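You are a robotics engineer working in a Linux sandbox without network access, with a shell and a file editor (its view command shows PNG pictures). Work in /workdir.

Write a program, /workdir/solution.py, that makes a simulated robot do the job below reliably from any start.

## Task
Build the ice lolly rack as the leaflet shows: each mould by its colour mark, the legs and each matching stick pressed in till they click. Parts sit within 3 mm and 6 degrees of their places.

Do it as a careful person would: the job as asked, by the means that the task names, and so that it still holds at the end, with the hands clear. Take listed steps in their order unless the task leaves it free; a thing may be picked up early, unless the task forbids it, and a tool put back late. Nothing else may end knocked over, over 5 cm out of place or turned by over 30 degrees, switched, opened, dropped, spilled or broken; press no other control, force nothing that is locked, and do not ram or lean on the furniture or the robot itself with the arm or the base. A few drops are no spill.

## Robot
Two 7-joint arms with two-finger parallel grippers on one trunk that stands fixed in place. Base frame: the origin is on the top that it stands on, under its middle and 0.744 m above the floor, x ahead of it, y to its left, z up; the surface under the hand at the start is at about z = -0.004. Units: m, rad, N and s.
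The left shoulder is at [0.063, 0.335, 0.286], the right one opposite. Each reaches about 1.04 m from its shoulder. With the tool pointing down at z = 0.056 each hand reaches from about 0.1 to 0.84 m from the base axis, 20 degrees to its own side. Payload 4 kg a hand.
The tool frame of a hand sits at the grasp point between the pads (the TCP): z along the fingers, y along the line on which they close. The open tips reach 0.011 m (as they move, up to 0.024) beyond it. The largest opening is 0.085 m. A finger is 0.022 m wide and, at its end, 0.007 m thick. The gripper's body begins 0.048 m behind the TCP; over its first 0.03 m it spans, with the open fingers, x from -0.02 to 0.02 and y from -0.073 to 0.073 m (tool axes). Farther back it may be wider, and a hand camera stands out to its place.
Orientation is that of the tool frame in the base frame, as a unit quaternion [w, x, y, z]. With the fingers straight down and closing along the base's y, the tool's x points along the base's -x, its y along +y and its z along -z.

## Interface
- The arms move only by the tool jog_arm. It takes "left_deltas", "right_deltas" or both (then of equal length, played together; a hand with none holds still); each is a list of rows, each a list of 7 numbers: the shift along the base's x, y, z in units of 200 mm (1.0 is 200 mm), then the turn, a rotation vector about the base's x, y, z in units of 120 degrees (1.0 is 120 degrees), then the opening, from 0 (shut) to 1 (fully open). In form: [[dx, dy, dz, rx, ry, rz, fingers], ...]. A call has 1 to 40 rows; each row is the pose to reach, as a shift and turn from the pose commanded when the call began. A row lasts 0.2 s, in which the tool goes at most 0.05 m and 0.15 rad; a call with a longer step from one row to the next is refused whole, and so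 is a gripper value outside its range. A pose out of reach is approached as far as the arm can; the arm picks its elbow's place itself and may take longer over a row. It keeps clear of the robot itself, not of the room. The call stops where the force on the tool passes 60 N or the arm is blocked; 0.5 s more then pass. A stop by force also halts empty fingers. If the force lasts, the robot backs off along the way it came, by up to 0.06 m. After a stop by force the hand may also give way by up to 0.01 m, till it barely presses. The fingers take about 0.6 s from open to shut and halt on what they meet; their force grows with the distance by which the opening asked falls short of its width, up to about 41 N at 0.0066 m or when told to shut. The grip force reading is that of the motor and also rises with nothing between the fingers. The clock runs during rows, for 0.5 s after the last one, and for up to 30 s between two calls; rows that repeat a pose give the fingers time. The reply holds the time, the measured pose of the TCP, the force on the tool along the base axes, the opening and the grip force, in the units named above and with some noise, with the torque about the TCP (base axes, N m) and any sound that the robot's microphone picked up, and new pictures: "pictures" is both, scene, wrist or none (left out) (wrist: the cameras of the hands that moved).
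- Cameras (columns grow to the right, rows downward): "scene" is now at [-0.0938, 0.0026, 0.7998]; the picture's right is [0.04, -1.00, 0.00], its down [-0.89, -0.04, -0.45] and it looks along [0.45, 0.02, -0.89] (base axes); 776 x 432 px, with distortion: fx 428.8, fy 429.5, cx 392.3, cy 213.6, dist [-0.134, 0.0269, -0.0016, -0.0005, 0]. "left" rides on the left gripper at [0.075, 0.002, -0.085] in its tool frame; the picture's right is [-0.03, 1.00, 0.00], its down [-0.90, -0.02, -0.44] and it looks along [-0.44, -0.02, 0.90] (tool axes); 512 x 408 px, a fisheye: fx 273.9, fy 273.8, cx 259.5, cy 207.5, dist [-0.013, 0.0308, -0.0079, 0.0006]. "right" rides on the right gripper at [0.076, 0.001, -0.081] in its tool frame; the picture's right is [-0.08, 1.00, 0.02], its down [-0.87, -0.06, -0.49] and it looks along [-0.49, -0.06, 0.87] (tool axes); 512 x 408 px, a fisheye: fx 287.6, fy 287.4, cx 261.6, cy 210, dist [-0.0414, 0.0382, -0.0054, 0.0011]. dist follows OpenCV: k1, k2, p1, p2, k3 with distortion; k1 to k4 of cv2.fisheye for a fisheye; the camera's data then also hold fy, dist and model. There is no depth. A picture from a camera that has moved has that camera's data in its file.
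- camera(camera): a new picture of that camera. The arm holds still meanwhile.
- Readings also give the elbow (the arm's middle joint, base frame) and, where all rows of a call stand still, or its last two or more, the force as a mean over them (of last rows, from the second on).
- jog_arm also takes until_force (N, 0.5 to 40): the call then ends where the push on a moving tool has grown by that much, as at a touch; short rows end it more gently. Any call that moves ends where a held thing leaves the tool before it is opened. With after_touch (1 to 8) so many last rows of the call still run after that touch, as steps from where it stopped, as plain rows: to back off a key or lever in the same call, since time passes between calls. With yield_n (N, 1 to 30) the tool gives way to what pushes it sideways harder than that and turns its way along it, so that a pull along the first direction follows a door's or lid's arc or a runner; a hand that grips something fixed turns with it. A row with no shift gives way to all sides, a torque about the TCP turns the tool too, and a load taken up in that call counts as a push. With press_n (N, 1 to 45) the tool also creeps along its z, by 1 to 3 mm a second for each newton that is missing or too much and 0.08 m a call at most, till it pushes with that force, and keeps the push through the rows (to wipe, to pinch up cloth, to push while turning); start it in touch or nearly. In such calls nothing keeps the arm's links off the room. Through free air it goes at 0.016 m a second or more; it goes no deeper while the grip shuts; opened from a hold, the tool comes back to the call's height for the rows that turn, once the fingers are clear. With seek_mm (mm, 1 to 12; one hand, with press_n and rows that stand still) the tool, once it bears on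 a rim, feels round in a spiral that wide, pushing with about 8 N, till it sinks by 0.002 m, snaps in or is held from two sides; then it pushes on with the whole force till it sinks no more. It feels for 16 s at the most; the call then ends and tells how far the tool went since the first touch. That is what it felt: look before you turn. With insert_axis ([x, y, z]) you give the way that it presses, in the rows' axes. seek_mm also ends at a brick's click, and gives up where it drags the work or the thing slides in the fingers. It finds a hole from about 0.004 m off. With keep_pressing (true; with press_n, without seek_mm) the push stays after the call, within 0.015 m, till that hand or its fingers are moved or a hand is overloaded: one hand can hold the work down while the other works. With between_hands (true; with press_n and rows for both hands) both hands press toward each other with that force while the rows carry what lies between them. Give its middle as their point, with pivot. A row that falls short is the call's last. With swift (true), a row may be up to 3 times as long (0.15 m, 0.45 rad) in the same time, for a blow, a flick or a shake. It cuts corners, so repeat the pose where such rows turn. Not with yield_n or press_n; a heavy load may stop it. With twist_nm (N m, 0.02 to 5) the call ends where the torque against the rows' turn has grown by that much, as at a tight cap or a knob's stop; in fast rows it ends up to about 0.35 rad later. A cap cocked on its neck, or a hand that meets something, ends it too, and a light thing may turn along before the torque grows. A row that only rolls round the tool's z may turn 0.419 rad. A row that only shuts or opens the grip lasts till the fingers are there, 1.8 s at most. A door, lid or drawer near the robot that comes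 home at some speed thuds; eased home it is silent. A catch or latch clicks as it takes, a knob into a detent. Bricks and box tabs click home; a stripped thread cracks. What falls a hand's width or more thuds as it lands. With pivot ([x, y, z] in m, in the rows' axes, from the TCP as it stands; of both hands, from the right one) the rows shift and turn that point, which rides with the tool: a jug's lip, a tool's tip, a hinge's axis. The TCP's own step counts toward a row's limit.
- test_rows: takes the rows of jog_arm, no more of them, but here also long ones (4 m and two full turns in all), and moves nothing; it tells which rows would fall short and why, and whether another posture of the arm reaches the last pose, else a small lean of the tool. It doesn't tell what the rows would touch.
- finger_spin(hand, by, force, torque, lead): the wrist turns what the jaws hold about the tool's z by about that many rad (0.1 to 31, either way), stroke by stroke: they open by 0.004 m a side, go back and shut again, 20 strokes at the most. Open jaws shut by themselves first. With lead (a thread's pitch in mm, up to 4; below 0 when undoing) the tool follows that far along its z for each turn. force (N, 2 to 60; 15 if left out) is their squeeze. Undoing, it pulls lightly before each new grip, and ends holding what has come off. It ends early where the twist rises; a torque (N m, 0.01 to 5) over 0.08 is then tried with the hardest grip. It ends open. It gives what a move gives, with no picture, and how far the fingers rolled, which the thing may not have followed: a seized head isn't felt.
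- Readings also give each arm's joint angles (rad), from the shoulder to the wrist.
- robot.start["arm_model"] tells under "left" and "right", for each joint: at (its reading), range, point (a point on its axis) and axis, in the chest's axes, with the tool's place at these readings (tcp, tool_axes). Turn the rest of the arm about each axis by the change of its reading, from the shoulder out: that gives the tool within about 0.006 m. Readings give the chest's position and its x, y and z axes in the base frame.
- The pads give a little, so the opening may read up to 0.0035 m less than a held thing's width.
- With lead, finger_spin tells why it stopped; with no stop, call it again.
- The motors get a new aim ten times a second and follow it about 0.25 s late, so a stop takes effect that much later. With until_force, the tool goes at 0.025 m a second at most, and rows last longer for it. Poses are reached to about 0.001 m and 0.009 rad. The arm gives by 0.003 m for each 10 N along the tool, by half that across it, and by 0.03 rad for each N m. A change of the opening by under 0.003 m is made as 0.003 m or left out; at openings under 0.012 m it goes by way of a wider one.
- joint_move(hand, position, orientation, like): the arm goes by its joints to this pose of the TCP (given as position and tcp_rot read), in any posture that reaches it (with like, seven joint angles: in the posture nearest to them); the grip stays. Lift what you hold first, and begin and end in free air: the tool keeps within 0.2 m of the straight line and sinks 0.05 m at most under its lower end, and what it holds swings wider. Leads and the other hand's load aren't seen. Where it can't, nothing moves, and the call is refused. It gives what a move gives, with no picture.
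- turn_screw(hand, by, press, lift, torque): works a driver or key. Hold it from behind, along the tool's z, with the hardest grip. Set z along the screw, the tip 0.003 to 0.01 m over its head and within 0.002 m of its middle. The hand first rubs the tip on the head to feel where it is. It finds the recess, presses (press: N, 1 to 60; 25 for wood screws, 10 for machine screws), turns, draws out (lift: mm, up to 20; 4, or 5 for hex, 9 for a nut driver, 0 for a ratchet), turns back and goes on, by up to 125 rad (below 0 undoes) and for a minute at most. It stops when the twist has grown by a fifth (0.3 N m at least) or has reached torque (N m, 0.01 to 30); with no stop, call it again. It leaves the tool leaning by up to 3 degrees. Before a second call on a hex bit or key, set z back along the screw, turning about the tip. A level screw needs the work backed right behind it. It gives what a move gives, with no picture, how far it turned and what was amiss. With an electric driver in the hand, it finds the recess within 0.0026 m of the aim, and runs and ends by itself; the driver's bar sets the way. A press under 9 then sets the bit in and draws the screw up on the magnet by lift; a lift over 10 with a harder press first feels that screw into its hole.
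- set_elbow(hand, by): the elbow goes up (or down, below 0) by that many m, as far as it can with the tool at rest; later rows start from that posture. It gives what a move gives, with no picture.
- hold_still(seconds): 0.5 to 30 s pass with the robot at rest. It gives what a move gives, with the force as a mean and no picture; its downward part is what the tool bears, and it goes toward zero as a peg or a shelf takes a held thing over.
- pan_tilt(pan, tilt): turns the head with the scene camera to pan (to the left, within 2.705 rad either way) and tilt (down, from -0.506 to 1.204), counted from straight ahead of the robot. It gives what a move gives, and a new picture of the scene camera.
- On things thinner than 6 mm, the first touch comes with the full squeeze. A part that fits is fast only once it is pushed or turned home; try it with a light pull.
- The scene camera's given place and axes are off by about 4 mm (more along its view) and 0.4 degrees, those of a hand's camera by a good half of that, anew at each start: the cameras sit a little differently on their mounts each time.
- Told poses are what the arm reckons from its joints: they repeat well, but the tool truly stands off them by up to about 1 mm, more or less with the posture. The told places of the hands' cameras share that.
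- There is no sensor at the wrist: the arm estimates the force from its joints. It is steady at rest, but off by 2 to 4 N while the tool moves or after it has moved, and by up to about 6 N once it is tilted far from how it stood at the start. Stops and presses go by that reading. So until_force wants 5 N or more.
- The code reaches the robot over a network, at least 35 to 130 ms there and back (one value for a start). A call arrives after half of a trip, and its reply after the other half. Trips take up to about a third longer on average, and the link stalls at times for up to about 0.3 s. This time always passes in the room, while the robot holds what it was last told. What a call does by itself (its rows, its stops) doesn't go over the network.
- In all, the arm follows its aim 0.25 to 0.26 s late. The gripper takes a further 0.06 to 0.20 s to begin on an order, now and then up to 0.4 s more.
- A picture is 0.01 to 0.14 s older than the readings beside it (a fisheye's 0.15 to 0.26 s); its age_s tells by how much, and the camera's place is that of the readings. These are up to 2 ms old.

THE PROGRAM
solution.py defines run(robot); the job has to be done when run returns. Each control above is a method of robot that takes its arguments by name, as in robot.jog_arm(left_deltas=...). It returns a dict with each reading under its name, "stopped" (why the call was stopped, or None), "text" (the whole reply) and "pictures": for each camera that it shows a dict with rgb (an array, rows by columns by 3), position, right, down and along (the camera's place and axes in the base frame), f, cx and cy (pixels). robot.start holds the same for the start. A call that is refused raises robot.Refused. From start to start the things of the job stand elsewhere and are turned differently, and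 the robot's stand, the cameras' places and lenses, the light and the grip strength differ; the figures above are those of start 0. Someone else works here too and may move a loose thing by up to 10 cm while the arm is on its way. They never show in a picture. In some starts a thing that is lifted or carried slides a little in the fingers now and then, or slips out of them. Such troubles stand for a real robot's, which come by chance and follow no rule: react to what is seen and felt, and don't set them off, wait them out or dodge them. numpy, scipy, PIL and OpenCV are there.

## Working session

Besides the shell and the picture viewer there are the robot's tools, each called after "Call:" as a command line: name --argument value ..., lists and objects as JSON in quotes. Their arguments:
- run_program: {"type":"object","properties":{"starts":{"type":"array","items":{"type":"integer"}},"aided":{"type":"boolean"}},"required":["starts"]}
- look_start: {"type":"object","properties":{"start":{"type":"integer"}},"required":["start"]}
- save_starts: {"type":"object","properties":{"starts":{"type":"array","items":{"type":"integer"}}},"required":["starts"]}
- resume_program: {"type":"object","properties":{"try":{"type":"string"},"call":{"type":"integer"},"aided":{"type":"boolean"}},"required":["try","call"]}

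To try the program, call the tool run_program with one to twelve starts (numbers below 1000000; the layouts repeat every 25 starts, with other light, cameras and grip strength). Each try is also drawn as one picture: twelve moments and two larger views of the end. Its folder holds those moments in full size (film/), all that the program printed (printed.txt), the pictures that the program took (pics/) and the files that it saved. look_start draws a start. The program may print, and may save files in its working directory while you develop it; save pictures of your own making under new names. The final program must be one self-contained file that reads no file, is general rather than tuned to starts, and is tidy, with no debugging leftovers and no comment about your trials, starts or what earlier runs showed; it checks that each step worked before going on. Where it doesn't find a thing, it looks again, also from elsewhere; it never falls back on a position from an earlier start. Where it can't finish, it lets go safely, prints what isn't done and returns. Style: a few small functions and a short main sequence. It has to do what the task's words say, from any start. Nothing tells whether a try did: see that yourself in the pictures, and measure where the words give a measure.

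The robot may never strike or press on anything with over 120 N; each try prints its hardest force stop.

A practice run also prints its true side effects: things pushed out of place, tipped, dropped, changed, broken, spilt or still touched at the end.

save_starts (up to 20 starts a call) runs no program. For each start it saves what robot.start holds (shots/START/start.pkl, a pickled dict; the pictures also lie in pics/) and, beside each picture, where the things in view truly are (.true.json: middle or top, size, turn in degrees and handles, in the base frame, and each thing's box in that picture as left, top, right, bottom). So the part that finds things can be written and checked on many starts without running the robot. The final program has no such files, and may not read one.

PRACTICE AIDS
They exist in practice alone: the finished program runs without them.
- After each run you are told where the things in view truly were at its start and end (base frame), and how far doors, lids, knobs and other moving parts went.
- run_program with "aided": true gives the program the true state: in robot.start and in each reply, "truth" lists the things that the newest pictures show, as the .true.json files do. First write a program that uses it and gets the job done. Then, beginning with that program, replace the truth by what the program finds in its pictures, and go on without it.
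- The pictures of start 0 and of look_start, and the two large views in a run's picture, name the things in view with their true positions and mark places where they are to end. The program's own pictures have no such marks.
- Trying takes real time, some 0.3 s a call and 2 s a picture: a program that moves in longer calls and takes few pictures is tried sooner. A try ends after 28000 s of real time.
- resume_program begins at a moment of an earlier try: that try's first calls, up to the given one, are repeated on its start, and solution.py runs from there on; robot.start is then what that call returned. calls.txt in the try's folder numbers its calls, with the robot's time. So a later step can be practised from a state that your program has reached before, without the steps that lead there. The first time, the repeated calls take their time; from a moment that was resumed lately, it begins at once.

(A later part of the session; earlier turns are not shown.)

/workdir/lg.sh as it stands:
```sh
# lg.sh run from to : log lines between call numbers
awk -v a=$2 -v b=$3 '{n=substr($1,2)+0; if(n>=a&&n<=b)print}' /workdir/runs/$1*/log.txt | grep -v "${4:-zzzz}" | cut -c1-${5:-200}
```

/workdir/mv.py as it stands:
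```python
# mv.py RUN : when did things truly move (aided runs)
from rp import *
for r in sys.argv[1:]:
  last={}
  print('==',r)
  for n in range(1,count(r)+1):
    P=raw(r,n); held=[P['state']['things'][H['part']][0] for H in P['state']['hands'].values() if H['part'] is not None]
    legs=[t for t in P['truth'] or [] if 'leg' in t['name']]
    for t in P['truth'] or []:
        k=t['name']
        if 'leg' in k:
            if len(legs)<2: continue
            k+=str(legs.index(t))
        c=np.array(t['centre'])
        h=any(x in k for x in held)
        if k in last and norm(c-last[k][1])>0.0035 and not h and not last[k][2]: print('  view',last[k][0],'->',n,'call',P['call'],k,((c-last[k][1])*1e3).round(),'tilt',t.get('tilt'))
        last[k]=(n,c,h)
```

```bash
cd /workdir && python mv.py 025_start224 | head; sh lg.sh 025_start224 95 103 | cut -c1-150; python rp.py 025_start224 1.3 2 18 19 23 24 "pink stick" leg
```

```text
== 025_start224
  view 19 -> 20 call 115 rack leg1 [-30. -56. -45.] tilt 85
  view 33 -> 34 call 223 orange mould [ 3. -2.  1.] tilt 9
  view 33 -> 34 call 223 green mould [ 6. -3.  2.] tilt 21
  view 33 -> 34 call 223 purple mould [ 6. -2.  2.] tilt 18
[97 243]    left {'until_force': 8} pos [0.3295, -0.0015, 0.0633] F [1.0, -1.1, 0.4] open 0.0256 heard None None
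[98 248]    left {'until_force': 6} pos [0.3295, -0.0016, 0.0452] F [0.5, -1.1, 0.6] open 0.0256 heard None None
[98 248]   feel left 0.5
[99 249]   grasped pink stick 0.0147 expected 0.0151
[100 255]    left {'until_force': 10} pos [0.288, -0.0577, 0.0596] F [0.2, 0.9, 0.0] open 0.0147 heard None None
[102 258] LAY_DOWN left
```

View /workdir/v/m.png

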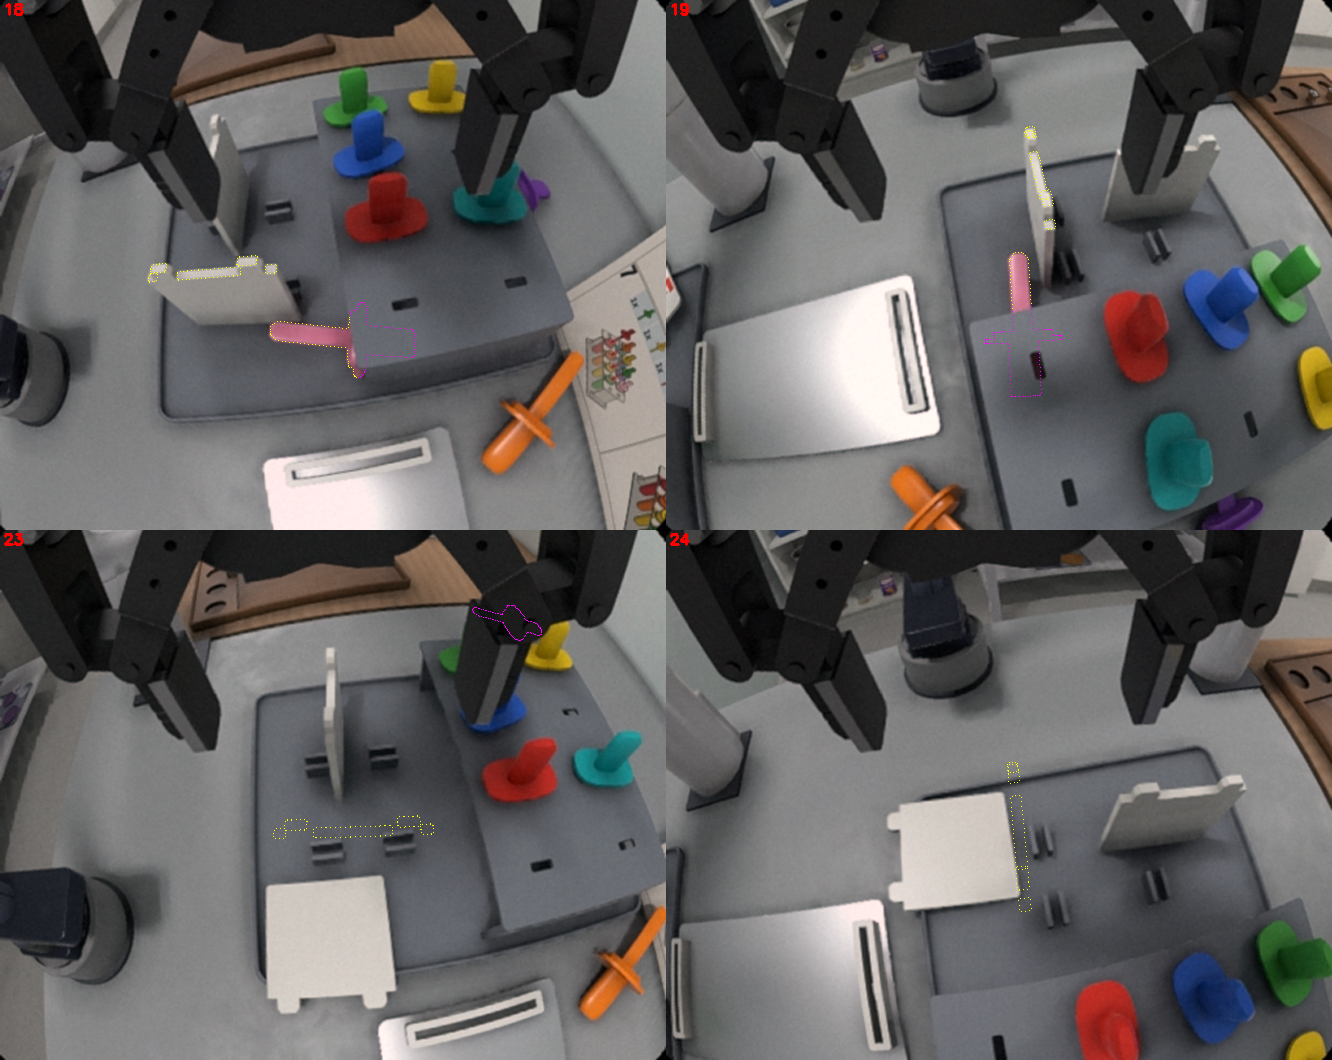

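```bash
cd /workdir; sh lg.sh 025_start220 785 826 'REFUSED\|until_force\|  rub\|feel left\|joint_move' 230 | head -40
```

```text
[786 1625]   view 94 left (178.2,-198.1,241.3 yaw -6.2 tilt 179.5)
[786 1625]   fit line_up orange stick sup 0.62 seen 35 moved [-0.2  0.2  1.8] [0.1 1.1 0. ] err [-0.1  1.5  0.3] dyaw 0.8 truetilt 0 age 0
[786 1625]   fit line_up orange mould sup 0.83 seen 48 moved [ 0.4 -0.2  0. ] [ 0.   0.  -0.1] err [0.4 2.6 1.6] dyaw -0.1 truetilt 0 age 0
[790 1650]    left {'press_n': 10, 'seek_mm': 7} pos [0.2071, -0.2261, 0.1474] F [1.2, 5.9, 0.1] open 0.0101 heard snap it sank and bears again, or is held from two sides
[791 1652]    left {'press_n': 1} pos [0.2073, -0.2261, 0.1473] F [1.5, 6.0, 2.2] open 0.0101 heard None None
[794 1656] BUILD_IN yellow stick
[794 1656]   grip yellow stick left (446.8,226.7,40.8 yaw -86.0 tilt 180.0) w 13.6 cost 0.27 crowd 0.00 out [0. 0.] 0 pass at [ -0.  -9. -40.] 0.2s
[798 1664]   view 95 left (449.5,185.8,211.8 yaw -5.5 tilt 179.9)
[803 1671]   view 96 left (449.8,186.0,212.3 yaw -91.1 tilt 179.9)
[803 1671]   fit inspect yellow stick sup 0.77 seen 140 moved [ 0.7 -0.3 -0.1] [ 2.3  0.6 -0.5] err [-0.2  1.1  0.6] dyaw -1.4 truetilt 106 age 0
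[803 1671]   grip yellow stick left (447.9,226.4,42.6 yaw -86.6 tilt 180.0) w 13.6 cost 0.20 crowd 0.00 out [0. 0.] 0 pass at [ -0.  -9. -40.] 0.2s
[808 1687]   grasped yellow stick 0.0133 expected 0.0136
[811 1692] HAND_OVER
[819 1712]   grip yellow stick right (443.4,-187.2,427.1 yaw 35.6 tilt 170.2) w 10.0 cost 1.71 crowd 0.00 out [0. 0.] 0 seat at [ 0. -0. 13.] 0.0s
[820 1714]    SHORT right want (443.4,-187.2,497.1 yaw 35.6 tilt 170.2) got (413.4,-218.8,493.4 yaw 27.6 tilt 172.5) [0.431, 0.272, 0.157, 0.946, 0.003, 2.049, 0.206] ['right hand out of reach, approached as far as the arm can: ro
[824 1727] PRINT the right arm did not get where it should; trying again
[824 1727] BUILD_IN yellow stick
[824 1727] LAY_DOWN left
```

```bash
cd /workdir && sh lg.sh 025_start219 80 470 'REFUSED\|until_force\|  rub\|feel left\|joint_move\|  view' 170 | grep -v "recognise.*\(mould\|stick\)  sup 0.[3-9].*age 0" | uniq | head -100; python mv.py 025_start219 | head -30
```

```text
[82 145] base 1.0688470866324837 (362.8,137.5,12.5 yaw -2.2 tilt 0.0) table -0.008860572565182289
[82 145]   recognise stick stand  sup 0.54 seen 646 (470.0,438.5,65.5 yaw -92.0 tilt 0.0)  4.5s
[82 145]   recognise plate  sup 0.86 seen 768 (200.2,-82.3,10.7 yaw 57.9 tilt 3.4) err [-0.7  1.3 -1.7] dyaw -0.1 truetilt 3 age 0 30.1s
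[82 145]   recognise leg  sup 0.73 seen 94 (303.9,410.9,90.7 yaw -76.4 tilt 0.0) err [0.9 0.9 0.7] dyaw 0.6 truetilt 0 age 0 8.6s
[82 145]   recognise leg  sup 0.77 seen 67 (304.0,410.7,90.5 yaw -76.5 tilt 0.0) err [1.  0.7 0.5] dyaw 0.5 truetilt 0 age 0 7.3s
[82 145]   recognise blue stick  sup 0.66 seen 88 (421.6,584.1,70.3 yaw -47.5 tilt 2.1) err [ 0.5  0.7 -1.9] dyaw -0.5 truetilt 4 age 11 9.9s
[82 145]   recognise purple stick  sup 0.73 seen 133 (591.0,473.5,8.5 yaw 88.1 tilt 107.6)  15.5s
[82 145]   recognise pink stick  sup 0.75 seen 112 (377.0,335.4,13.0 yaw 144.3 tilt 107.3)  17.2s
[83 176] MAKE_ROOM leg
[83 176]   grip teal mould left (500.9,296.4,102.0 yaw 1.8 tilt 180.0) w 27.8 cost 0.11 crowd 0.00 out [0. 0.] 0 seat at [ -0.  -0. -15.] 0.1s
[83 176]   grip teal mould left (500.9,296.4,102.0 yaw 1.8 tilt 180.0) w 27.8 cost 0.11 crowd 0.00 out [0. 0.] 0 seat at [ -0.  -0. -15.] 0.0s
[83 176]   grip pink mould right (503.9,22.9,112.5 yaw 100.7 tilt 170.2) w 27.8 cost 0.34 crowd 0.00 out [0. 0.] 0 seat at [ -0.   0. -13.] 0.0s
[92 191]   fit inspect pink mould sup 0.84 seen 52 moved [-0.1  0.3 -2.9] [ 0.   0.  -2.4] err [0.  1.3 0.6] dyaw 0.3 truetilt 0 age 0
[92 191]   grip pink mould right (503.6,23.2,109.5 yaw 98.3 tilt 170.2) w 27.8 cost 0.34 crowd 0.00 out [0. 0.] 0 seat at [ -0.   0. -13.] 0.0s
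[97 204]   grasped pink mould 0.0272 expected 0.0278
[99 207] LAY_DOWN right
[106 222]    SHORT right want (590.0,-194.8,169.4 yaw 8.5 tilt 170.2) got (589.7,-195.1,166.1 yaw 8.6 tilt 170.1) [0.414, 0.576, 0.25, 1.571, -0.173, 0.843, 0.04] ["right
[127 256]   grip teal stick NONE
[128 258] BUILD_IN leg
[128 258]   grip leg left (303.9,410.9,87.4 yaw 103.6 tilt 180.0) w 6.4 cost 0.24 crowd 0.01 out [0. 0.] 0 seat at [  0.   0. -27.] 0.1s
[139 276]   fit inspect leg sup 0.80 seen 68 moved [-1.1 -0.5 -0.9] [ 0.   0.  -0.6] err [-0.1  0.4 -0.2] dyaw 0.1 truetilt 0 age 0
[139 276]   grip leg left (302.9,410.4,86.5 yaw 103.1 tilt 180.0) w 6.4 cost 0.39 crowd 0.16 out [0. 0.] 0 seat at [  0.   0. -27.] 0.0s
[144 290]   grasped leg 0.0064 expected 0.0064
[146 293] LINE_UP left
[149 300]    left {} pos [0.3113, 0.1975, 0.2999] F [-0.5, 0.5, -1.1] open 0.0 heard thud the held thing left the tool
[149 300] PRINT the leg slipped out of the fingers; trying again
[149 300] BUILD_IN leg
[149 300]   grip leg left (311.3,197.5,299.5 yaw -53.2 tilt 179.5) w 6.4 cost 0.13 crowd 0.01 out [0. 0.] 0 seat at [ -0.  -0. -27.] 0.0s
[157 312]   fit inspect leg sup 0.16 seen 94 moved [-4.   1.   0.5] [-0.  -0.   3.2] err [-50.3 -64.6 254.3] dyaw -22.0 truetilt 82 age 0
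[170 332]   recognise leg  sup 0.38 seen 94 (469.8,131.2,90.4 yaw 87.6 tilt 0.0) err [ 111.8 -131.8   41.3] dyaw 25.6 truetilt 82 age 0 0.3s
[170 332]   recognise leg FALLEN sup 0.87 seen 148 (378.5,299.7,13.3 yaw 151.2 tilt 82.7) err [ 1.4  1.8 -0.8] dyaw -0.8 truetilt 82 age 0 1.0s
[170 332]   grip leg left (383.9,309.6,21.1 yaw 61.3 tilt 167.4) w 81.4 cost 6.29 crowd 1.04 out [ -9. -39.] 46 pass at [  0. -18.  14.] 1.3s
[176 353]   grasped leg 0.0812 expected 0.0814
[179 360] HAND_OVER
[188 382]   grip leg right (440.4,-190.1,386.4 yaw 35.6 tilt 179.8) w 6.4 cost 0.06 crowd 0.01 out [0. 0.] 0 seat at [  0.   0. -27.] 0.0s
[191 386]   fit take_over leg sup 0.50 seen 94 moved [1.4 2.1 0.2] [ 0.  -0.  -2.3] err [0.8 3.1 1.9] dyaw -2.7 truetilt 3 age 0
[191 386]   grip leg right (441.8,-188.0,386.6 yaw 33.3 tilt 179.8) w 6.4 cost 0.06 crowd 0.01 out [0. 0.] 0 seat at [  0.   0. -27.] 0.0s
[195 397]   grasped leg 0.0068 expected 0.0064
[201 410] LINE_UP right
[208 424]   fit line_up base sup 0.79 seen 273 moved [-0.2  0.3  0. ] [0.  0.  0.3] 
[218 444]    right {'press_n': 18} pos [0.2399, 0.1435, 0.0946] F [1.1, -2.7, 18.5] open 0.0064 heard snap None
[219 446]    right {'press_n': 1} pos [0.2398, 0.1435, 0.0946] F [3.1, 1.5, 1.1] open 0.0064 heard None None
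[222 451] MAKE_ROOM leg
[222 451]   grip teal mould left (500.9,296.4,102.0 yaw 1.8 tilt 180.0) w 27.8 cost 0.11 crowd 0.00 out [0. 0.] 0 seat at [ -0.  -0. -15.] 0.0s
[222 451]   grip teal stick NONE
[222 451] BUILD_IN leg
[222 451]   grip leg left (304.0,410.7,87.2 yaw 103.5 tilt 180.0) w 6.4 cost 0.27 crowd 0.00 out [0. 0.] 0 seat at [ -0.   0. -27.] 0.0s
[233 468]   fit inspect leg sup 0.07 seen 94 moved [ 5.9 -6.1  0.2] [ 0.   0.  15.2] err [  4.8 -99.5   0.7] dyaw 34.7 truetilt 0 age 0
[249 495]   recognise leg  sup 0.74 seen 94 (305.8,504.3,90.3 yaw -5.9 tilt 0.0) err [0.8 0.3 0.2] dyaw 0.1 truetilt 0 age 0 0.2s
[249 495]   grip leg left (305.8,504.3,86.9 yaw -5.9 tilt 180.0) w 6.4 cost 0.19 crowd 0.00 out [0. 0.] 0 seat at [  0.  -0. -27.] 0.0s
[256 515]   grasped leg 0.0064 expected 0.0064
[258 519] LINE_UP left
[262 525]   fit line_up base sup 0.73 seen 166 moved [0.  0.6 0. ] [ 0.   0.  -0.3] err [ 0.6  1.4 -1.2] dyaw -0.3 truetilt 0 age 0
[269 542]    left {'press_n': 18} pos [0.4844, 0.1321, 0.0948] F [-6.4, 1.3, 18.1] open 0.0064 heard snap None
[270 545]    left {'press_n': 1} pos [0.4843, 0.1321, 0.0948] F [-1.3, -1.5, 0.2] open 0.0064 heard None None
[273 549] MAKE_ROOM plate
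[273 549]   grip teal mould left (500.9,296.4,102.0 yaw 1.8 tilt 180.0) w 27.8 cost 0.11 crowd 0.00 out [0. 0.] 0 seat at [ -0.  -0. -15.] 0.0s
[273 549]   grip teal stick NONE
[273 549]   grip pink stick left (352.9,302.3,40.2 yaw 54.0 tilt 180.0) w 15.0 cost 0.47 crowd 0.00 out [-35.  20.] 0 pass at [  0.  -9. -40.] 1.1s
[273 549] BUILD_IN plate
[273 549] FIND_RACK
[286 573]   fit find_rack base sup 0.58 seen 142 moved [ 0.2 -0.9  0. ] [ 0.   0.  -0.3] err [ 0.7  0.5 -1.2] dyaw -0.5 truetilt 0 age 0
[286 573]   grip plate right (200.4,-80.7,38.7 yaw 57.9 tilt 176.6) w 6.4 cost 0.28 crowd 0.17 out [0. 0.] 0 seat at [ 0. -0.  4.] 0.0s
[298 599]   fit inspect plate sup 0.94 seen 768 moved [ 0.4 -0.7  0.6] [-0.3 -0.4  0.1] err [-0.4  0.6 -1.2] dyaw -0.0 truetilt 3 age 0
[298 599]   grip plate right (200.5,-81.2,39.3 yaw 58.0 tilt 176.3) w 6.4 cost 0.28 crowd 0.17 out [0. 0.] 0 seat at [ 0. -0.  4.] 0.0s
[303 615]   grasped plate 0.0064 expected 0.0064
[305 618] LINE_UP right
[308 623]   fit line_up plate sup 0.75 seen 374 moved [-0.3  0.1  1.3] [-0.  -0.3 -0. ] err [-0.7  0.6 -0.1] dyaw -0.3 truetilt 0 age 0
[308 623]   fit line_up base sup 0.00 seen 0 moved [0. 0. 0.] [0. 0. 0.] err [ 0.7  0.5 -1.2] dyaw -0.5 truetilt 0 age 0
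[312 633]    right {'press_n': 10, 'seek_mm': 7} pos [0.3618, 0.1382, 0.1242] F [0.3, -0.7, 3.4] open 0.0064 heard None it sank and bears again, or is held from two sides
[316 638]   fit sits_well plate sup 0.85 seen 694 moved [-1.1  0.7  2.8] [ 0.  -0.4  0.3] err [-0.4  0.2  0.2] dyaw -0.2 truetilt 0 age 0
[317 640] BUILD_IN teal mould
[317 640]   grip teal mould left (500.9,296.4,102.0 yaw 1.8 tilt 180.0) w 27.8 cost 0.11 crowd 0.00 out [0. 0.] 0 seat at [ -0.  -0. -15.] 0.0s
[328 658]   fit inspect teal mould sup 0.19 seen 46 moved [-5.  -1.3  0.2] [-0.  -0.   4.2] err [100.9 573.2 -11.3] dyaw 8.0 truetilt 0 age 0
[343 682]   recognise teal mould FALLEN sup 0.02 seen 85 (483.5,350.5,161.0 yaw 46.2 tilt 155.8) err [ 66.8 631.2 158.7] dyaw -41.8 truetilt 0 age 0 20.6s
[343 682]   grip teal mould left (500.4,298.3,103.8 yaw 0.7 tilt 180.0) w 27.8 cost 0.11 crowd 0.00 out [0. 0.] 0 seat at [ -0.  -0. -15.] 0.0s
[350 722]   grasped teal mould 0.0112 expected 0.0278
[352 725] LAY_DOWN left
[374 764]   recognise teal mould  sup 0.21 seen 147 (198.6,678.1,20.5 yaw 62.6 tilt 84.2) err [-220.8  908.9  -35.9] dyaw -25.4 truetilt 0 age 0 0.8s
[374 764]   recognise teal mould FALLEN sup 0.36 seen 111 (164.7,602.6,1.8 yaw -118.8 tilt 11.2) err [-223.1  873.  -101.6] dyaw -26.8 truetilt 0 age 0 20.5s
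[374 764]   grip teal mould NONE
[390 815]   recognise teal mould  sup 0.28 seen 144 (151.5,580.2,19.7 yaw -123.4 tilt 84.2) err [-214.1  902.5  -36.7] dyaw -31.4 truetilt 0 age 0 0.7s
[390 815]   recognise teal mould FALLEN sup 0.33 seen 129 (164.1,598.2,6.3 yaw 57.7 tilt 19.4) err [-223.8  892.5  -95.1] dyaw -30.3 truetilt 0 age 0 20.1s
[390 815]   grip teal mould left (160.3,593.5,30.9 yaw 56.4 tilt 180.0) w 34.2 cost 2.03 crowd 0.00 out [0. 0.] 0 carry at [ 11.  -0. -17.] 0.2s
[397 857]    SHORT left want (160.4,593.6,31.0 yaw 56.4 tilt 179.9) got (159.5,594.8,33.8 yaw 56.5 tilt 179.7) [-1.103, 0.525, 0.15, 2.395, -0.337, 0.234, 0.576] ["left j
[398 860] PRINT the fingers missed the teal mould; trying again
[399 862]    SHORT left want (159.5,594.8,300.0 yaw 56.5 tilt 179.7) got (160.1,593.4,297.1 yaw 56.5 tilt 179.9) [-0.813, -0.054, 0.382, 1.943, 0.019, 1.248, 0.202] ["lef
[400 862] BUILD_IN teal mould
[400 862]   grip teal mould left (165.9,601.9,30.9 yaw 56.4 tilt 180.0) w 34.2 cost 2.04 crowd 0.00 out [0. 0.] 0 carry at [ 10.  -0. -27.] 0.1s
[409 877]   fit inspect teal mould sup 0.20 seen 145 moved [ 4.7  3.  -0.4] [-5.4  5.2  1. ] err [-210.9  905.1  -43.9] dyaw -36.3 truetilt 0 age 0
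[424 901]   recognise teal mould  sup 0.28 seen 150 (155.9,587.6,18.8 yaw -130.0 tilt 67.0) err [-207.5  903.3  -53.1] dyaw -38.0 truetilt 0 age 0 0.7s
[424 901]   recognise teal mould FALLEN sup 0.35 seen 122 (162.5,599.6,5.0 yaw 59.9 tilt 24.3) err [-212.4  886.7  -94.7] dyaw -28.1 truetilt 0 age 0 19.9s
[424 901]   grip teal mould left (172.6,607.6,24.4 yaw 50.0 tilt 180.0) w 34.2 cost 2.05 crowd 0.00 out [0. 0.] 0 carry at [  7.  -0. -31.] 0.2s
[430 939] PRINT something is in the way to the teal mould; trying again
[431 941] BUILD_IN teal mould
[431 941]   grip teal mould left (166.2,599.9,24.0 yaw 50.0 tilt 180.0) w 34.2 cost 2.05 crowd 0.00 out [0. 0.] 0 carry at [ 11.  -0. -22.] 0.2s
[440 956]   fit inspect teal mould sup 0.28 seen 148 moved [-1.  -1.2  0.2] [ 2.1 -4.1  7.4] err [-212.4  906.7  -49.3] dyaw -24.7 truetilt 0 age 0
[440 956]   grip teal mould left (163.6,599.8,24.2 yaw 56.7 tilt 180.0) w 34.5 cost 2.06 crowd 0.00 out [0. 0.] 0 carry at [ 13.  -0. -21.] 0.2s
[445 972]   grasped teal mould 0.0252 expected 0.0345
[448 978] LAY_DOWN left
== 025_start219
  view 19 -> 20 call 113 pink mould [  91. -221.    0.] tilt 0
  view 24 -> 25 call 153 rack leg1 [  55. -147.  -41.] tilt 82
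  view 49 -> 50 call 363 teal stick [-320.  328.  -49.] tilt 106
  view 62 -> 63 call 464 teal stick [32. 53.  0.] tilt 106
  view 67 -> 68 call 502 teal stick [6. 2. 0.] tilt 106
  view 89 -> 90 call 672 teal stick [-4. -7.  0.] tilt 106
  view 94 -> 95 call 712 teal stick [3. 8. 0.] tilt 106
  view 99 -> 100 call 751 teal stick [ 2. -4.  0.] tilt 106
  view 104 -> 105 call 789 teal stick [ 0. 10.  0.] tilt 106
```

```bash
cd /workdir; sh lg.sh 025_start219 82 82 | grep "recognise" | cut -c1-150; cat dev.py | head -30; cat off.sh; cat t28.py; cat dry.py
```

```text
[82 145]   recognise stick stand  sup 0.54 seen 646 (470.0,438.5,65.5 yaw -92.0 tilt 0.0)  4.5s
[82 145]   recognise plate  sup 0.86 seen 768 (200.2,-82.3,10.7 yaw 57.9 tilt 3.4) err [-0.7  1.3 -1.7] dyaw -0.1 truetilt 3 age 0 30.1s
[82 145]   recognise leg  sup 0.73 seen 94 (303.9,410.9,90.7 yaw -76.4 tilt 0.0) err [0.9 0.9 0.7] dyaw 0.6 truetilt 0 age 0 8.6s
[82 145]   recognise leg  sup 0.77 seen 67 (304.0,410.7,90.5 yaw -76.5 tilt 0.0) err [1.  0.7 0.5] dyaw 0.5 truetilt 0 age 0 7.3s
[82 145]   recognise teal mould  sup 0.35 seen 103 (500.9,296.4,93.0 yaw 1.8 tilt 0.0) err [105.9 574.5 -11.4] dyaw 3.8 truetilt 0 age 0 14.7s
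[82 145]   recognise blue mould  sup 0.38 seen 135 (482.9,-152.7,104.9 yaw -2.5 tilt 0.0) err [-0.1  0.2  0.4] dyaw -0.5 truetilt 0 age 0 16.3s
[82 145]   recognise purple mould  sup 0.44 seen 132 (399.5,-149.4,103.8 yaw 178.6 tilt 0.0) err [-0.5  0.6 -0.7] dyaw 0.6 truetilt 0 age 0 17.3s
[82 145]   recognise pink mould  sup 0.65 seen 122 (503.2,26.9,101.9 yaw -79.3 tilt 0.1) err [0.1 1.  3.5] dyaw 2.7 truetilt 0 age 0 17.6s
[82 145]   recognise red mould  sup 0.50 seen 123 (401.3,-85.2,105.0 yaw 166.4 tilt 0.1) err [-0.6  0.8  0.5] dyaw -0.6 truetilt 0 age 0 16.1s
[82 145]   recognise orange mould  sup 0.61 seen 131 (397.3,-212.9,104.5 yaw -0.5 tilt 0.1) err [0.4 1.1 0.1] dyaw 1.5 truetilt 0 age 0 14.2s
[82 145]   recognise yellow mould  sup 0.51 seen 114 (481.2,-215.8,105.3 yaw 167.3 tilt 0.1) err [0.2 1.1 0.8] dyaw -0.7 truetilt 0 age 0 14.0s
[82 145]   recognise green mould  sup 0.60 seen 119 (478.8,-280.0,105.6 yaw 178.1 tilt 0.0) err [0.8 1.  1.1] dyaw 0.1 truetilt 0 age 0 13.5s
[82 145]   recognise teal stick  sup 0.61 seen 52 (501.5,296.6,69.4 yaw -179.7 tilt 2.5) err [ 0.8  0.  -2.8] dyaw -2.7 truetilt 4 age 0 10.1s
[82 145]   recognise blue stick  sup 0.66 seen 88 (421.6,584.1,70.3 yaw -47.5 tilt 2.1) err [ 0.5  0.7 -1.9] dyaw -0.5 truetilt 4 age 11 9.9s
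[82 145]   recognise purple stick  sup 0.73 seen 133 (591.0,473.5,8.5 yaw 88.1 tilt 107.6)  15.5s
[82 145]   recognise pink stick  sup 0.75 seen 112 (377.0,335.4,13.0 yaw 144.3 tilt 107.3)  17.2s
[82 145]   recognise red stick  sup 0.75 seen 86 (428.8,472.7,71.2 yaw 11.9 tilt 0.5) err [ 0.9  0.7 -1. ] dyaw -0.1 truetilt 0 age 0 9.9s
[82 145]   recognise orange stick  sup 0.83 seen 79 (509.5,405.3,70.6 yaw -4.1 tilt 0.8) err [ 0.5  0.1 -1.6] dyaw -2.1 truetilt 0 age 0 6.5s
[82 145]   recognise yellow stick  sup 0.66 seen 125 (590.1,556.8,8.7 yaw 94.8 tilt 108.4) err [ 1.5 -0.1  0.2] dyaw 0.8 truetilt 106 age 0 7.4s
[82 145]   recognise green stick  sup 0.80 seen 84 (425.5,408.6,70.5 yaw 158.6 tilt 0.2) err [-0.5  0.5 -1.7] dyaw -0.4 truetilt 0 age 0 3.6s
import glob,pickle,sys,time,os
src=''.join(open(f).read()+'\n\n' for f in sorted(glob.glob('/workdir/p[0-9]_*.py')))
if open('/workdir/_all.py').read()!=src: open('/workdir/_all.tmp%d'%os.getpid(),'w').write(src); os.replace('/workdir/_all.tmp%d'%os.getpid(),'/workdir/_all.py')
from _all import *
np.set_printoptions(suppress=True,precision=4,linewidth=200)
def load(f): return pickle.load(open(sorted(glob.glob(f))[0],'rb'))
def told(P):
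    T=np.eye(4); T[:3,:3]=Rotation.from_matrix(np.column_stack([P['right'],P['down'],P['along']])).as_matrix(); T[:3,3]=P['position']; return T
def tool(P):
    T=np.eye(4); T[:3,3],T[:3,:3]=P['tool']; return T
def draw(view,items,scale=2,gain=130):
    i=cv2.resize(np.clip(view.rgb*gain,0,255).astype(np.uint8)[...,::-1],None,fx=scale,fy=scale,interpolation=cv2.INTER_CUBIC).copy()
    for shape,frame in items:
        p=apply(frame,shape.outline(apply(inv(frame),view.frame[:3,3]))[0]); uv=view.project(p); ok=view.sees(p,uv)
        for (u,v),k in zip((uv+0.5)*scale-0.5,ok):
            if abs(u)<5000 and abs(v)<5000: cv2.circle(i,(int(round(u)),int(round(v))),1 if scale>1.5 else 0,(0,255,255) if k else (255,0,255),-1)
    return i
def sheet(ims,cols,out='v/m.png'):
    h=max(i.shape[0] for i in ims); w=max(i.shape[1] for i in ims); M=np.zeros(((len(ims)+cols-1)//cols*h,cols*w,3),np.uint8)
    for k,i in enumerate(ims): M[k//cols*h:k//cols*h+i.shape[0],k%cols*w:k%cols*w+i.shape[1]]=i if i.ndim==3 else i[...,None]
    cv2.imwrite(out,M)
def label(i,t): i=np.ascontiguousarray(i); cv2.putText(i,str(t),(3,14),0,0.5,(0,0,255),2); return i
GOOD=[s for s in range(100,125) if s not in (114,117,122)]
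# off.sh script starts... : runs script on two cores
s=$1; shift; a=""; b=""; k=0; for x in "$@"; do if [ $((k%2)) = 0 ]; then a="$a $x"; else b="$b $x"; fi; k=$((k+1)); done
python -c "import dev"; (OMP_NUM_THREADS=1 python $s $a > a.txt 2>&1 & OMP_NUM_THREADS=1 python $s $b > b.txt 2>&1; wait); for f in a.txt b.txt; do if grep -q Traceback $f; then tail -7 $f; else grep -v REACH $f; fi; done
# re-recognise sticks from survey views; saves scenes for dry.py
from rp import *
for r in sys.argv[1:]:
    sc=scene_at(r,18); vs=getviews(r,1,17); T={x['name']:x for v in vs for x in v.P['truth'] or []}
    for t in sc.sticks:
        if t.frame is not None and not t.stands:
            old=t.frame; sc.find(t,vs,sc.beside_base(.05,.8)); d=np.degrees(np.arccos(min(1,old[:3,2]@t.frame[:3,2])))
            e=norm(apply(t.frame,(0,0,-.0105*sc.size))-T[t.name]['centre'])*1e3 if t.name in T else 0
            if d>6 or apart(old,t.frame)>.003 or e>4: print(r,t.name,pf(old),'->',pf(t.frame),'err %.0f'%e,T.get(t.name,{}).get('tilt'))
    del sc.get; pickle.dump(sc,open(f'sv/{r}.pkl','wb'))
# dry run of the job logic with a kinematic fake robot
from rp import *
import _all
class Dry:
    class Refused(Exception): pass
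    def __init__(s,sc): s.sc=sc; s.rep=dict(Fake.start); s.cmd={h.name:h.aim for h in sc.hands}
    def joint_move(s,hand,position,orientation,like):
        s.rep=dict(s.rep); s.rep[hand+'_position']=position; s.rep[hand+'_tcp_rot']=orientation; s.cmd[hand]=pose(position,Rotation.from_quat(np.roll(orientation,-1)).as_rotvec())
        if abs(like[3])>2.55 or abs(like[5])>2.03: print('      LIMIT',like)
        return s.rep
    def set_elbow(s,**k): return s.rep
    def jog_arm(s,**k):
        n='left' if 'left_deltas' in k else 'right'; rows=np.array(k[n+'_deltas']); h=getattr(s.sc,n); assert len(rows)<=40
        Fs=[s.cmd[n]]+[moved_to(pose(turn=r[3:6]*np.radians(120))@s.cmd[n],s.cmd[n][:3,3]+r[:3]*.2) for r in rows]
        for a,b in zip(Fs,Fs[1:]):
            d,t=change(a,b); assert norm(d)<=.05 and norm(t)<=.15,(d,t)
            w=norm(h.wrist(b))
            if not .243<w<.728: print('      REACH',n,round(w,3),pf(b))
        F=s.cmd[n]=Fs[-1]; r=dict(s.rep); r[n+'_position']=F[:3,3]; r[n+'_tcp_rot']=np.roll(Rotation.from_matrix(F[:3,:3]).as_quat(),1)
        r[n+'_opening']=max(rows[-1,6]*.085,getattr(s,'w',.005)); r[n+'_joint angles']=[0]*6+[-h.side*h.posture(F)[1]]; r['stopped']=None; r['heard']='snap'; r[n+'_elbow']=h.shoulder; s.rep=r; return r
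def dry(r,verbose=False):
    sc=pickle.load(open(f'sv/{r}.pkl','rb')); rb=Dry(sc)
    for h in sc.hands: h.robot=rb
    Hand.look=lambda s:None; Scene.check=lambda *a:True; Scene.search=lambda *a:None; Scene.screened=lambda *a:None; Scene.survey=lambda s:None
    S=_all.Scene; mk=lambda robot:sc; mk.survey=S.survey; _all.Scene=mk
    g0=_all.grasp; l0=_all.lay_down
    def grasp(part,g):
        c=crowding(sc,g.tool,g.width)
        if verbose or g.cost>1 or g.purpose=='carry': print('  ',part.name,g.hand.name,g.purpose,pf(g.tool),f'w {g.width*1e3:.0f} cost {g.cost:.2f} crowd {c:.2f} twist {g.hand.posture(g.tool)[1]:.1f} at',(apply(inv(part.frame)@g.tool,(0,0,.024))*1e3).round(),'out',(change(g.tool,g.out@g.tool)[0][:2]*1e3).round(),round(np.degrees(bearing(g.out[:,0]))),'rack',sum(p.built for p in sc.parts))
        rb.w=g.width; g0(part,g)
    def lay(scene,hand):
        p=hand.part; l0(scene,hand); print('     laid',pf(p.frame),'gap %.0f'%(1e3*min(p.bulk.gap(t.bulk,inv(p.frame)@t.frame) for t in sc.others(p)+[replace(sc.site,frame=sc.site.place)])))
    _all.grasp=grasp; _all.lay_down=lay; print(r,sc.middle); _all.run(rb); _all.Scene=S; _all.grasp=g0; _all.lay_down=l0
if __name__=='__main__':
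    for r in sys.argv[1:]: dry(r)
```

```bash
cd /workdir && X='REFUSED\|until_force.: 8\|  rub\|joint_move\|  view'; sh lg.sh 025_start114 870 945 "$X" 175 | uniq; echo; sh lg.sh 025_start200 535 560 "$X" 175;  sh lg.sh 025_start200 865 895 "$X" 175; echo; sh lg.sh 025_start201 600 632 "$X" 175; echo; sh lg.sh 025_start215 120 148 "$X" 175
```

```text
[870 1776]    left {} pos [0.4398, 0.0066, 0.3131] F [-0.8, 0.5, 0.4] open 0.0 heard thud the held thing left the tool
[870 1776] PRINT the orange stick slipped out of the fingers; trying again
[870 1776] BUILD_IN orange stick
[870 1776]   grip orange stick left (439.3,6.5,313.7 yaw 25.7 tilt 180.0) w 14.4 cost 0.23 crowd 0.00 out [0. 0.] 0 pass at [ -0.  -9. -40.] 0.2s
[877 1788]   fit inspect orange stick sup 0.03 seen 137 moved [-0.   1.8  0.1] [-0.3  0.3 -5.2] err [ 66.7  66.6 265.7] dyaw 28.3 truetilt 116 age 0
[892 1816]   recognise orange stick  sup 0.79 seen 138 (400.6,-34.6,15.8 yaw 175.4 tilt 115.5) err [-0.7 -0.3 -2.5] dyaw 3.4 truetilt 116 age 0 0.5s
[892 1816]   grip orange stick left (395.1,-74.9,56.5 yaw 82.2 tilt 167.4) w 14.6 cost 2.01 crowd 0.09 out [ 26. -15.] 0 pass at [  1.  -4. -49.] 1.7s
[897 1833]    left {'until_force': 6} pos [0.3957, -0.075, 0.0643] F [0.7, -0.1, 2.5] open 0.025 heard None TOUCH
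[897 1833]   feel left 7.8
[897 1833] PRINT something is in the way to the orange stick; trying again
[898 1835] BUILD_IN orange stick
[898 1835]   grip orange stick left (393.8,-84.8,53.0 yaw 82.2 tilt 167.4) w 14.6 cost 2.31 crowd 0.01 out [ 26. -15.] 0 pass at [  1. -12. -56.] 1.7s
[906 1850]   fit inspect orange stick sup 0.74 seen 140 moved [1.5 0.2 1.2] [-1.1  1.5 -0.8] err [ 0.8  0.  -1.1] dyaw 1.7 truetilt 116 age 0
[906 1850]   grip orange stick left (396.6,-74.7,53.5 yaw 82.1 tilt 167.4) w 14.6 cost 2.04 crowd 0.35 out [30.  0.] 0 pass at [  1.  -9. -47.] 1.6s
[910 1864]    left {'until_force': 6} pos [0.3973, -0.0744, 0.064] F [-0.7, 0.7, 0.4] open 0.025 heard None TOUCH
[910 1864]   feel left 10.5
[910 1864] PRINT something is in the way to the orange stick; trying again
[911 1866] BUILD_IN orange stick
[911 1866]   grip orange stick left (395.2,-84.6,55.6 yaw 82.1 tilt 167.4) w 14.6 cost 2.35 crowd 0.00 out [30.  0.] 0 pass at [  1. -12. -57.] 1.6s
[919 1881]   fit inspect orange stick sup 0.71 seen 140 moved [-0.4 -0.   0.3] [-0.3  1.7 -0.2] err [ 0.5  0.  -0.7] dyaw 1.6 truetilt 116 age 0
[919 1881]   grip orange stick left (396.6,-74.8,54.4 yaw 82.7 tilt 167.4) w 14.6 cost 2.33 crowd 0.10 out [ 26. -15.] 0 pass at [  1.  -9. -47.] 1.6s
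[923 1896]    left {'until_force': 6} pos [0.3972, -0.0752, 0.0643] F [-0.5, 1.1, 2.2] open 0.025 heard None TOUCH
[923 1896]   feel left 9.9
[923 1896] PRINT something is in the way to the orange stick; trying again
[924 1898] BUILD_IN orange stick
[924 1898]   grip orange stick left (396.5,-75.2,52.9 yaw -97.3 tilt 180.0) w 14.6 cost 2.34 crowd 0.00 out [ 15. -26.] 0 carry at [  1.  -8. -42.] 1.6s
[933 1914]   fit inspect orange stick sup 0.85 seen 132 moved [-0.3  0.2 -0.3] [-0.1  3.2 -1.1] err [ 0.3  0.2 -1. ] dyaw 0.5 truetilt 116 age 0
[933 1914]   grip orange stick left (397.2,-70.1,50.3 yaw -96.7 tilt 180.0) w 14.4 cost 2.33 crowd 0.00 out [ 15. -26.] 0 carry at [  0.  -9. -36.] 1.7s
[937 1929]    left {'until_force': 6} pos [0.3973, -0.0703, 0.0504] F [-0.5, 0.8, 0.4] open 0.024 heard None None
[937 1929]   feel left 0.3
[938 1931]   grasped orange stick 0.0141 expected 0.0144
[939 1934]    left {'until_force': 10} pos [0.413, -0.0933, 0.0644] F [-0.7, 5.9, 1.3] open 0.0141 heard None None
[940 1936]    SHORT left want (413.0,-93.3,134.4 yaw -96.9 tilt 179.7) got (412.3,-96.0,134.6 yaw -96.8 tilt 179.8) [0.672, 0.766, -0.379, 1.353, 0.295, 1.077, 0.597] ["left j
[941 1938] LAY_DOWN left

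[535 1067]    left {'press_n': 30} pos [0.3754, 0.0103, 0.1677] F [-0.7, 1.4, 16.3] open 0.0112 heard None None
[536 1070]    left {'press_n': 45} pos [0.376, 0.01, 0.1597] F [-6.5, 7.4, 44.1] open 0.0112 heard snap None
[537 1072]    left {'press_n': 1} pos [0.3744, 0.011, 0.1617] F [2.5, 1.2, 0.8] open 0.0112 heard None None
[540 1076] BUILD_IN blue stick
[540 1076]   grip blue stick left (261.3,328.1,45.7 yaw -29.6 tilt 167.4) w 15.3 cost 0.79 crowd 0.17 out [-26. -15.] 0 pass at [  1. -10. -45.] 1.0s
[549 1093]   fit inspect blue stick sup 0.82 seen 93 moved [-0.8  1.   0. ] [-0.5 -0.1  0.4] err [-0.6  0.3  0.3] dyaw 2.7 truetilt 106 age 4
[549 1093]   grip blue stick left (260.4,328.9,45.4 yaw -29.3 tilt 167.4) w 15.3 cost 0.71 crowd 0.01 out [-25. -43.] -0 pass at [  1. -10. -45.] 1.3s
[553 1108]    left {'until_force': 6} pos [0.2607, 0.3289, 0.0454] F [-1.4, 2.1, 2.4] open 0.0255 heard None None
[553 1108]   feel left 0.3
[554 1110]   grasped blue stick 0.0148 expected 0.0153
[555 1114]    left {'until_force': 10} pos [0.2466, 0.3045, 0.0597] F [0.3, 1.2, 2.6] open 0.0148 heard None TOUCH
[557 1116] PRINT the blue stick is caught; trying again
[558 1118] BUILD_IN blue stick
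[558 1118]   grip blue stick left (249.9,300.8,58.5 yaw -28.7 tilt 167.4) w 15.3 cost 0.42 crowd 0.01 out [-9. -5.] 0 pass at [  1. -10. -40.] 0.9s
[874 1798]   fit inspect yellow stick sup 0.74 seen 161 moved [-0.  -0.7 -0.1] [ 1.   0.9 -0.5] err [-0.4  0.7  2. ] dyaw 0.2 truetilt 106 age 0
[874 1798]   grip yellow stick left (401.4,645.2,42.0 yaw -50.7 tilt 180.0) w 15.2 cost 0.23 crowd 0.01 out [0. 0.] 0 pass at [  0.  -9. -40.] 0.2s
[878 1810]    left {'until_force': 6} pos [0.4017, 0.6449, 0.0515] F [-1.4, -0.1, -1.4] open 0.0255 heard None TOUCH
[878 1810]   feel left 9.5
[878 1810] PRINT something is in the way to the yellow stick; trying again
[879 1812] BUILD_IN yellow stick
[879 1812]   grip yellow stick left (395.0,652.9,45.4 yaw -50.7 tilt 180.0) w 15.2 cost 0.43 crowd 0.01 out [0. 0.] 0 pass at [  0.  -9. -51.] 0.2s
[887 1826]   fit inspect yellow stick sup 0.73 seen 161 moved [-0.1  0.2 -0.5] [-0.2 -0.   0.2] err [-0.5  0.9  1.5] dyaw 0.4 truetilt 106 age 0
[887 1826]   grip yellow stick left (394.9,653.0,44.7 yaw -50.5 tilt 180.0) w 15.2 cost 0.43 crowd 0.01 out [0. 0.] 0 pass at [  0.  -9. -51.] 0.2s
[892 1842]    left {'until_force': 6} pos [0.395, 0.6532, 0.0445] F [1.5, 0.0, 0.0] open 0.0255 heard None None
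[892 1842]   feel left 0.3
[893 1843]   grasped yellow stick 0.0148 expected 0.0152
[894 1846]    left {'until_force': 10} pos [0.3948, 0.6537, 0.0587] F [1.5, 2.3, -1.1] open 0.0148 heard None None

[608 1188]   fit inspect pink stick sup 0.60 seen 99 moved [ 0.2  0.6 -0.8] [-2.2  2.9 -1.2] err [ 0.2  0.5 -3.1] dyaw -38.5 truetilt 111 age 20
[608 1188]   grip pink stick left (339.0,314.6,29.6 yaw 48.7 tilt 180.0) w 65.1 cost 3.19 crowd 0.10 out [-9. -5.] 0 carry at [-16. -18. -19.] 1.4s
[612 1204]    left {'until_force': 6} pos [0.3392, 0.3142, 0.0295] F [-0.9, 0.4, 0.5] open 0.0759 heard None None
[612 1204]   feel left 0.5
[613 1206]    SHORT left want (339.0,314.5,29.6 yaw 48.7 tilt 180.0) got (337.8,314.4,32.8 yaw 47.9 tilt 179.6) [0.103, 0.525, 0.068, 2.41, -0.169, 0.204, -0.714] ["left joint
[613 1206]   grasped pink stick 0.0493 expected 0.0651
[614 1207]    left {'until_force': 10} pos [0.3382, 0.3138, 0.0395] F [0.8, 0.4, 2.1] open 0.014 heard None the held thing left the tool
[616 1210] PRINT the pink stick is caught; trying again
[617 1211] BUILD_IN pink stick
[617 1211]   grip pink stick left (336.1,310.3,36.3 yaw 49.2 tilt 180.0) w 65.1 cost 3.35 crowd 0.19 out [-9. -5.] 0 carry at [-12. -19. -17.] 1.6s
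[626 1227]   fit inspect pink stick sup 0.43 seen 81 moved [ 5.7  6.6 -1.1] [ 0.6 -0.1  1. ] err [6.4 6.4 2.6] dyaw -37.1 truetilt 111 age 22
[626 1227]   grip pink stick left (341.8,317.1,35.5 yaw -130.1 tilt 180.0) w 65.2 cost 3.72 crowd 0.19 out [-10. -17.] -0 carry at [-12. -19. -17.] 1.8s
[632 1250]    left {'until_force': 6} pos [0.342, 0.3171, 0.0359] F [0.0, 0.7, 0.9] open 0.0752 heard None None
[632 1250]   feel left 0.5

[126 255]   fit inspect pink stick sup 0.86 seen 123 moved [ 0.4 -0.4 -0.7] [ 0.  -0.1  0.4] 
[126 255]   grip pink stick left (312.2,201.5,21.7 yaw -86.3 tilt 180.0) w 52.5 cost 2.19 crowd 0.07 out [0. 0.] 0 carry at [ -1. -14.   4.] 0.2s
[130 269]    left {'until_force': 6} pos [0.3125, 0.2012, 0.0282] F [-1.6, 0.3, 0.6] open 0.0623 heard None TOUCH
[130 269]   feel left 6.5
[130 269] PRINT something is in the way to the pink stick; trying again
[131 271] MAKE_ROOM leg
[131 271]   grip pink mould right (487.3,-103.9,105.1 yaw 63.0 tilt 179.9) w 24.4 cost 0.14 crowd 0.01 out [0. 0.] 0 seat at [ -0.   0. -13.] 0.0s
[131 271]   grip pink mould right (487.3,-103.9,105.1 yaw 63.0 tilt 179.9) w 24.4 cost 0.14 crowd 0.01 out [0. 0.] 0 seat at [ -0.   0. -13.] 0.0s
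[131 271]   grip pink stick left (312.9,191.5,21.7 yaw -86.3 tilt 180.0) w 52.5 cost 2.21 crowd 0.00 out [0. 0.] 0 carry at [ -0. -10.  13.] 0.3s
[131 271]   grip pink stick left (312.9,191.5,21.7 yaw -86.3 tilt 180.0) w 52.5 cost 2.21 crowd 0.00 out [0. 0.] 0 carry at [ -0. -10.  13.] 0.3s
[140 286]   fit inspect pink stick sup 0.85 seen 125 moved [ 0.2 -0.   0.1] [0.3 0.6 0.3] 
[140 286]   grip pink stick left (313.1,191.5,22.0 yaw -86.3 tilt 180.0) w 52.5 cost 2.21 crowd 0.00 out [0. 0.] 0 carry at [ -0. -10.  13.] 0.3s
[144 301]    left {'until_force': 6} pos [0.3133, 0.1913, 0.022] F [-2.3, 0.8, -0.6] open 0.0623 heard None None
[144 301]   feel left 0.3
[145 302]   grasped pink stick 0.0525 expected 0.0525
[146 305]    left {'until_force': 10} pos [0.3136, 0.1914, 0.0359] F [-0.6, -0.1, -2.2] open 0.0525 heard None None
[148 308] LAY_DOWN left
```

```bash
cd /workdir && cat mv.py; for s in 114 200 201 206 207 208 215 217 220; do python mv.py 025_start$s | grep -v "stick\|mould\|rack leg\|top plate" ; done; cat runs/025_start206/printed.txt | head -5
```

```text
# mv.py RUN : when did things truly move (aided runs)
from rp import *
for r in sys.argv[1:]:
  last={}
  print('==',r)
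  for n in range(1,count(r)+1):
    P=raw(r,n); held=[P['state']['things'][H['part']][0] for H in P['state']['hands'].values() if H['part'] is not None]
    legs=[t for t in P['truth'] or [] if 'leg' in t['name']]
    for t in P['truth'] or []:
        k=t['name']
        if 'leg' in k:
            if len(legs)<2: continue
            k+=str(legs.index(t))
        c=np.array(t['centre'])
        h=any(x in k for x in held)
        if k in last and norm(c-last[k][1])>0.0035 and not h and not last[k][2]: print('  view',last[k][0],'->',n,'call',P['call'],k,((c-last[k][1])*1e3).round(),'tilt',t.get('tilt'))
        last[k]=(n,c,h)
== 025_start114
== 025_start200
== 025_start201
  view 89 -> 90 call 722 rack plate [-1. -4.  0.] tilt 0
== 025_start206
== 025_start207
== 025_start208
== 025_start215
== 025_start217
== 025_start220
```

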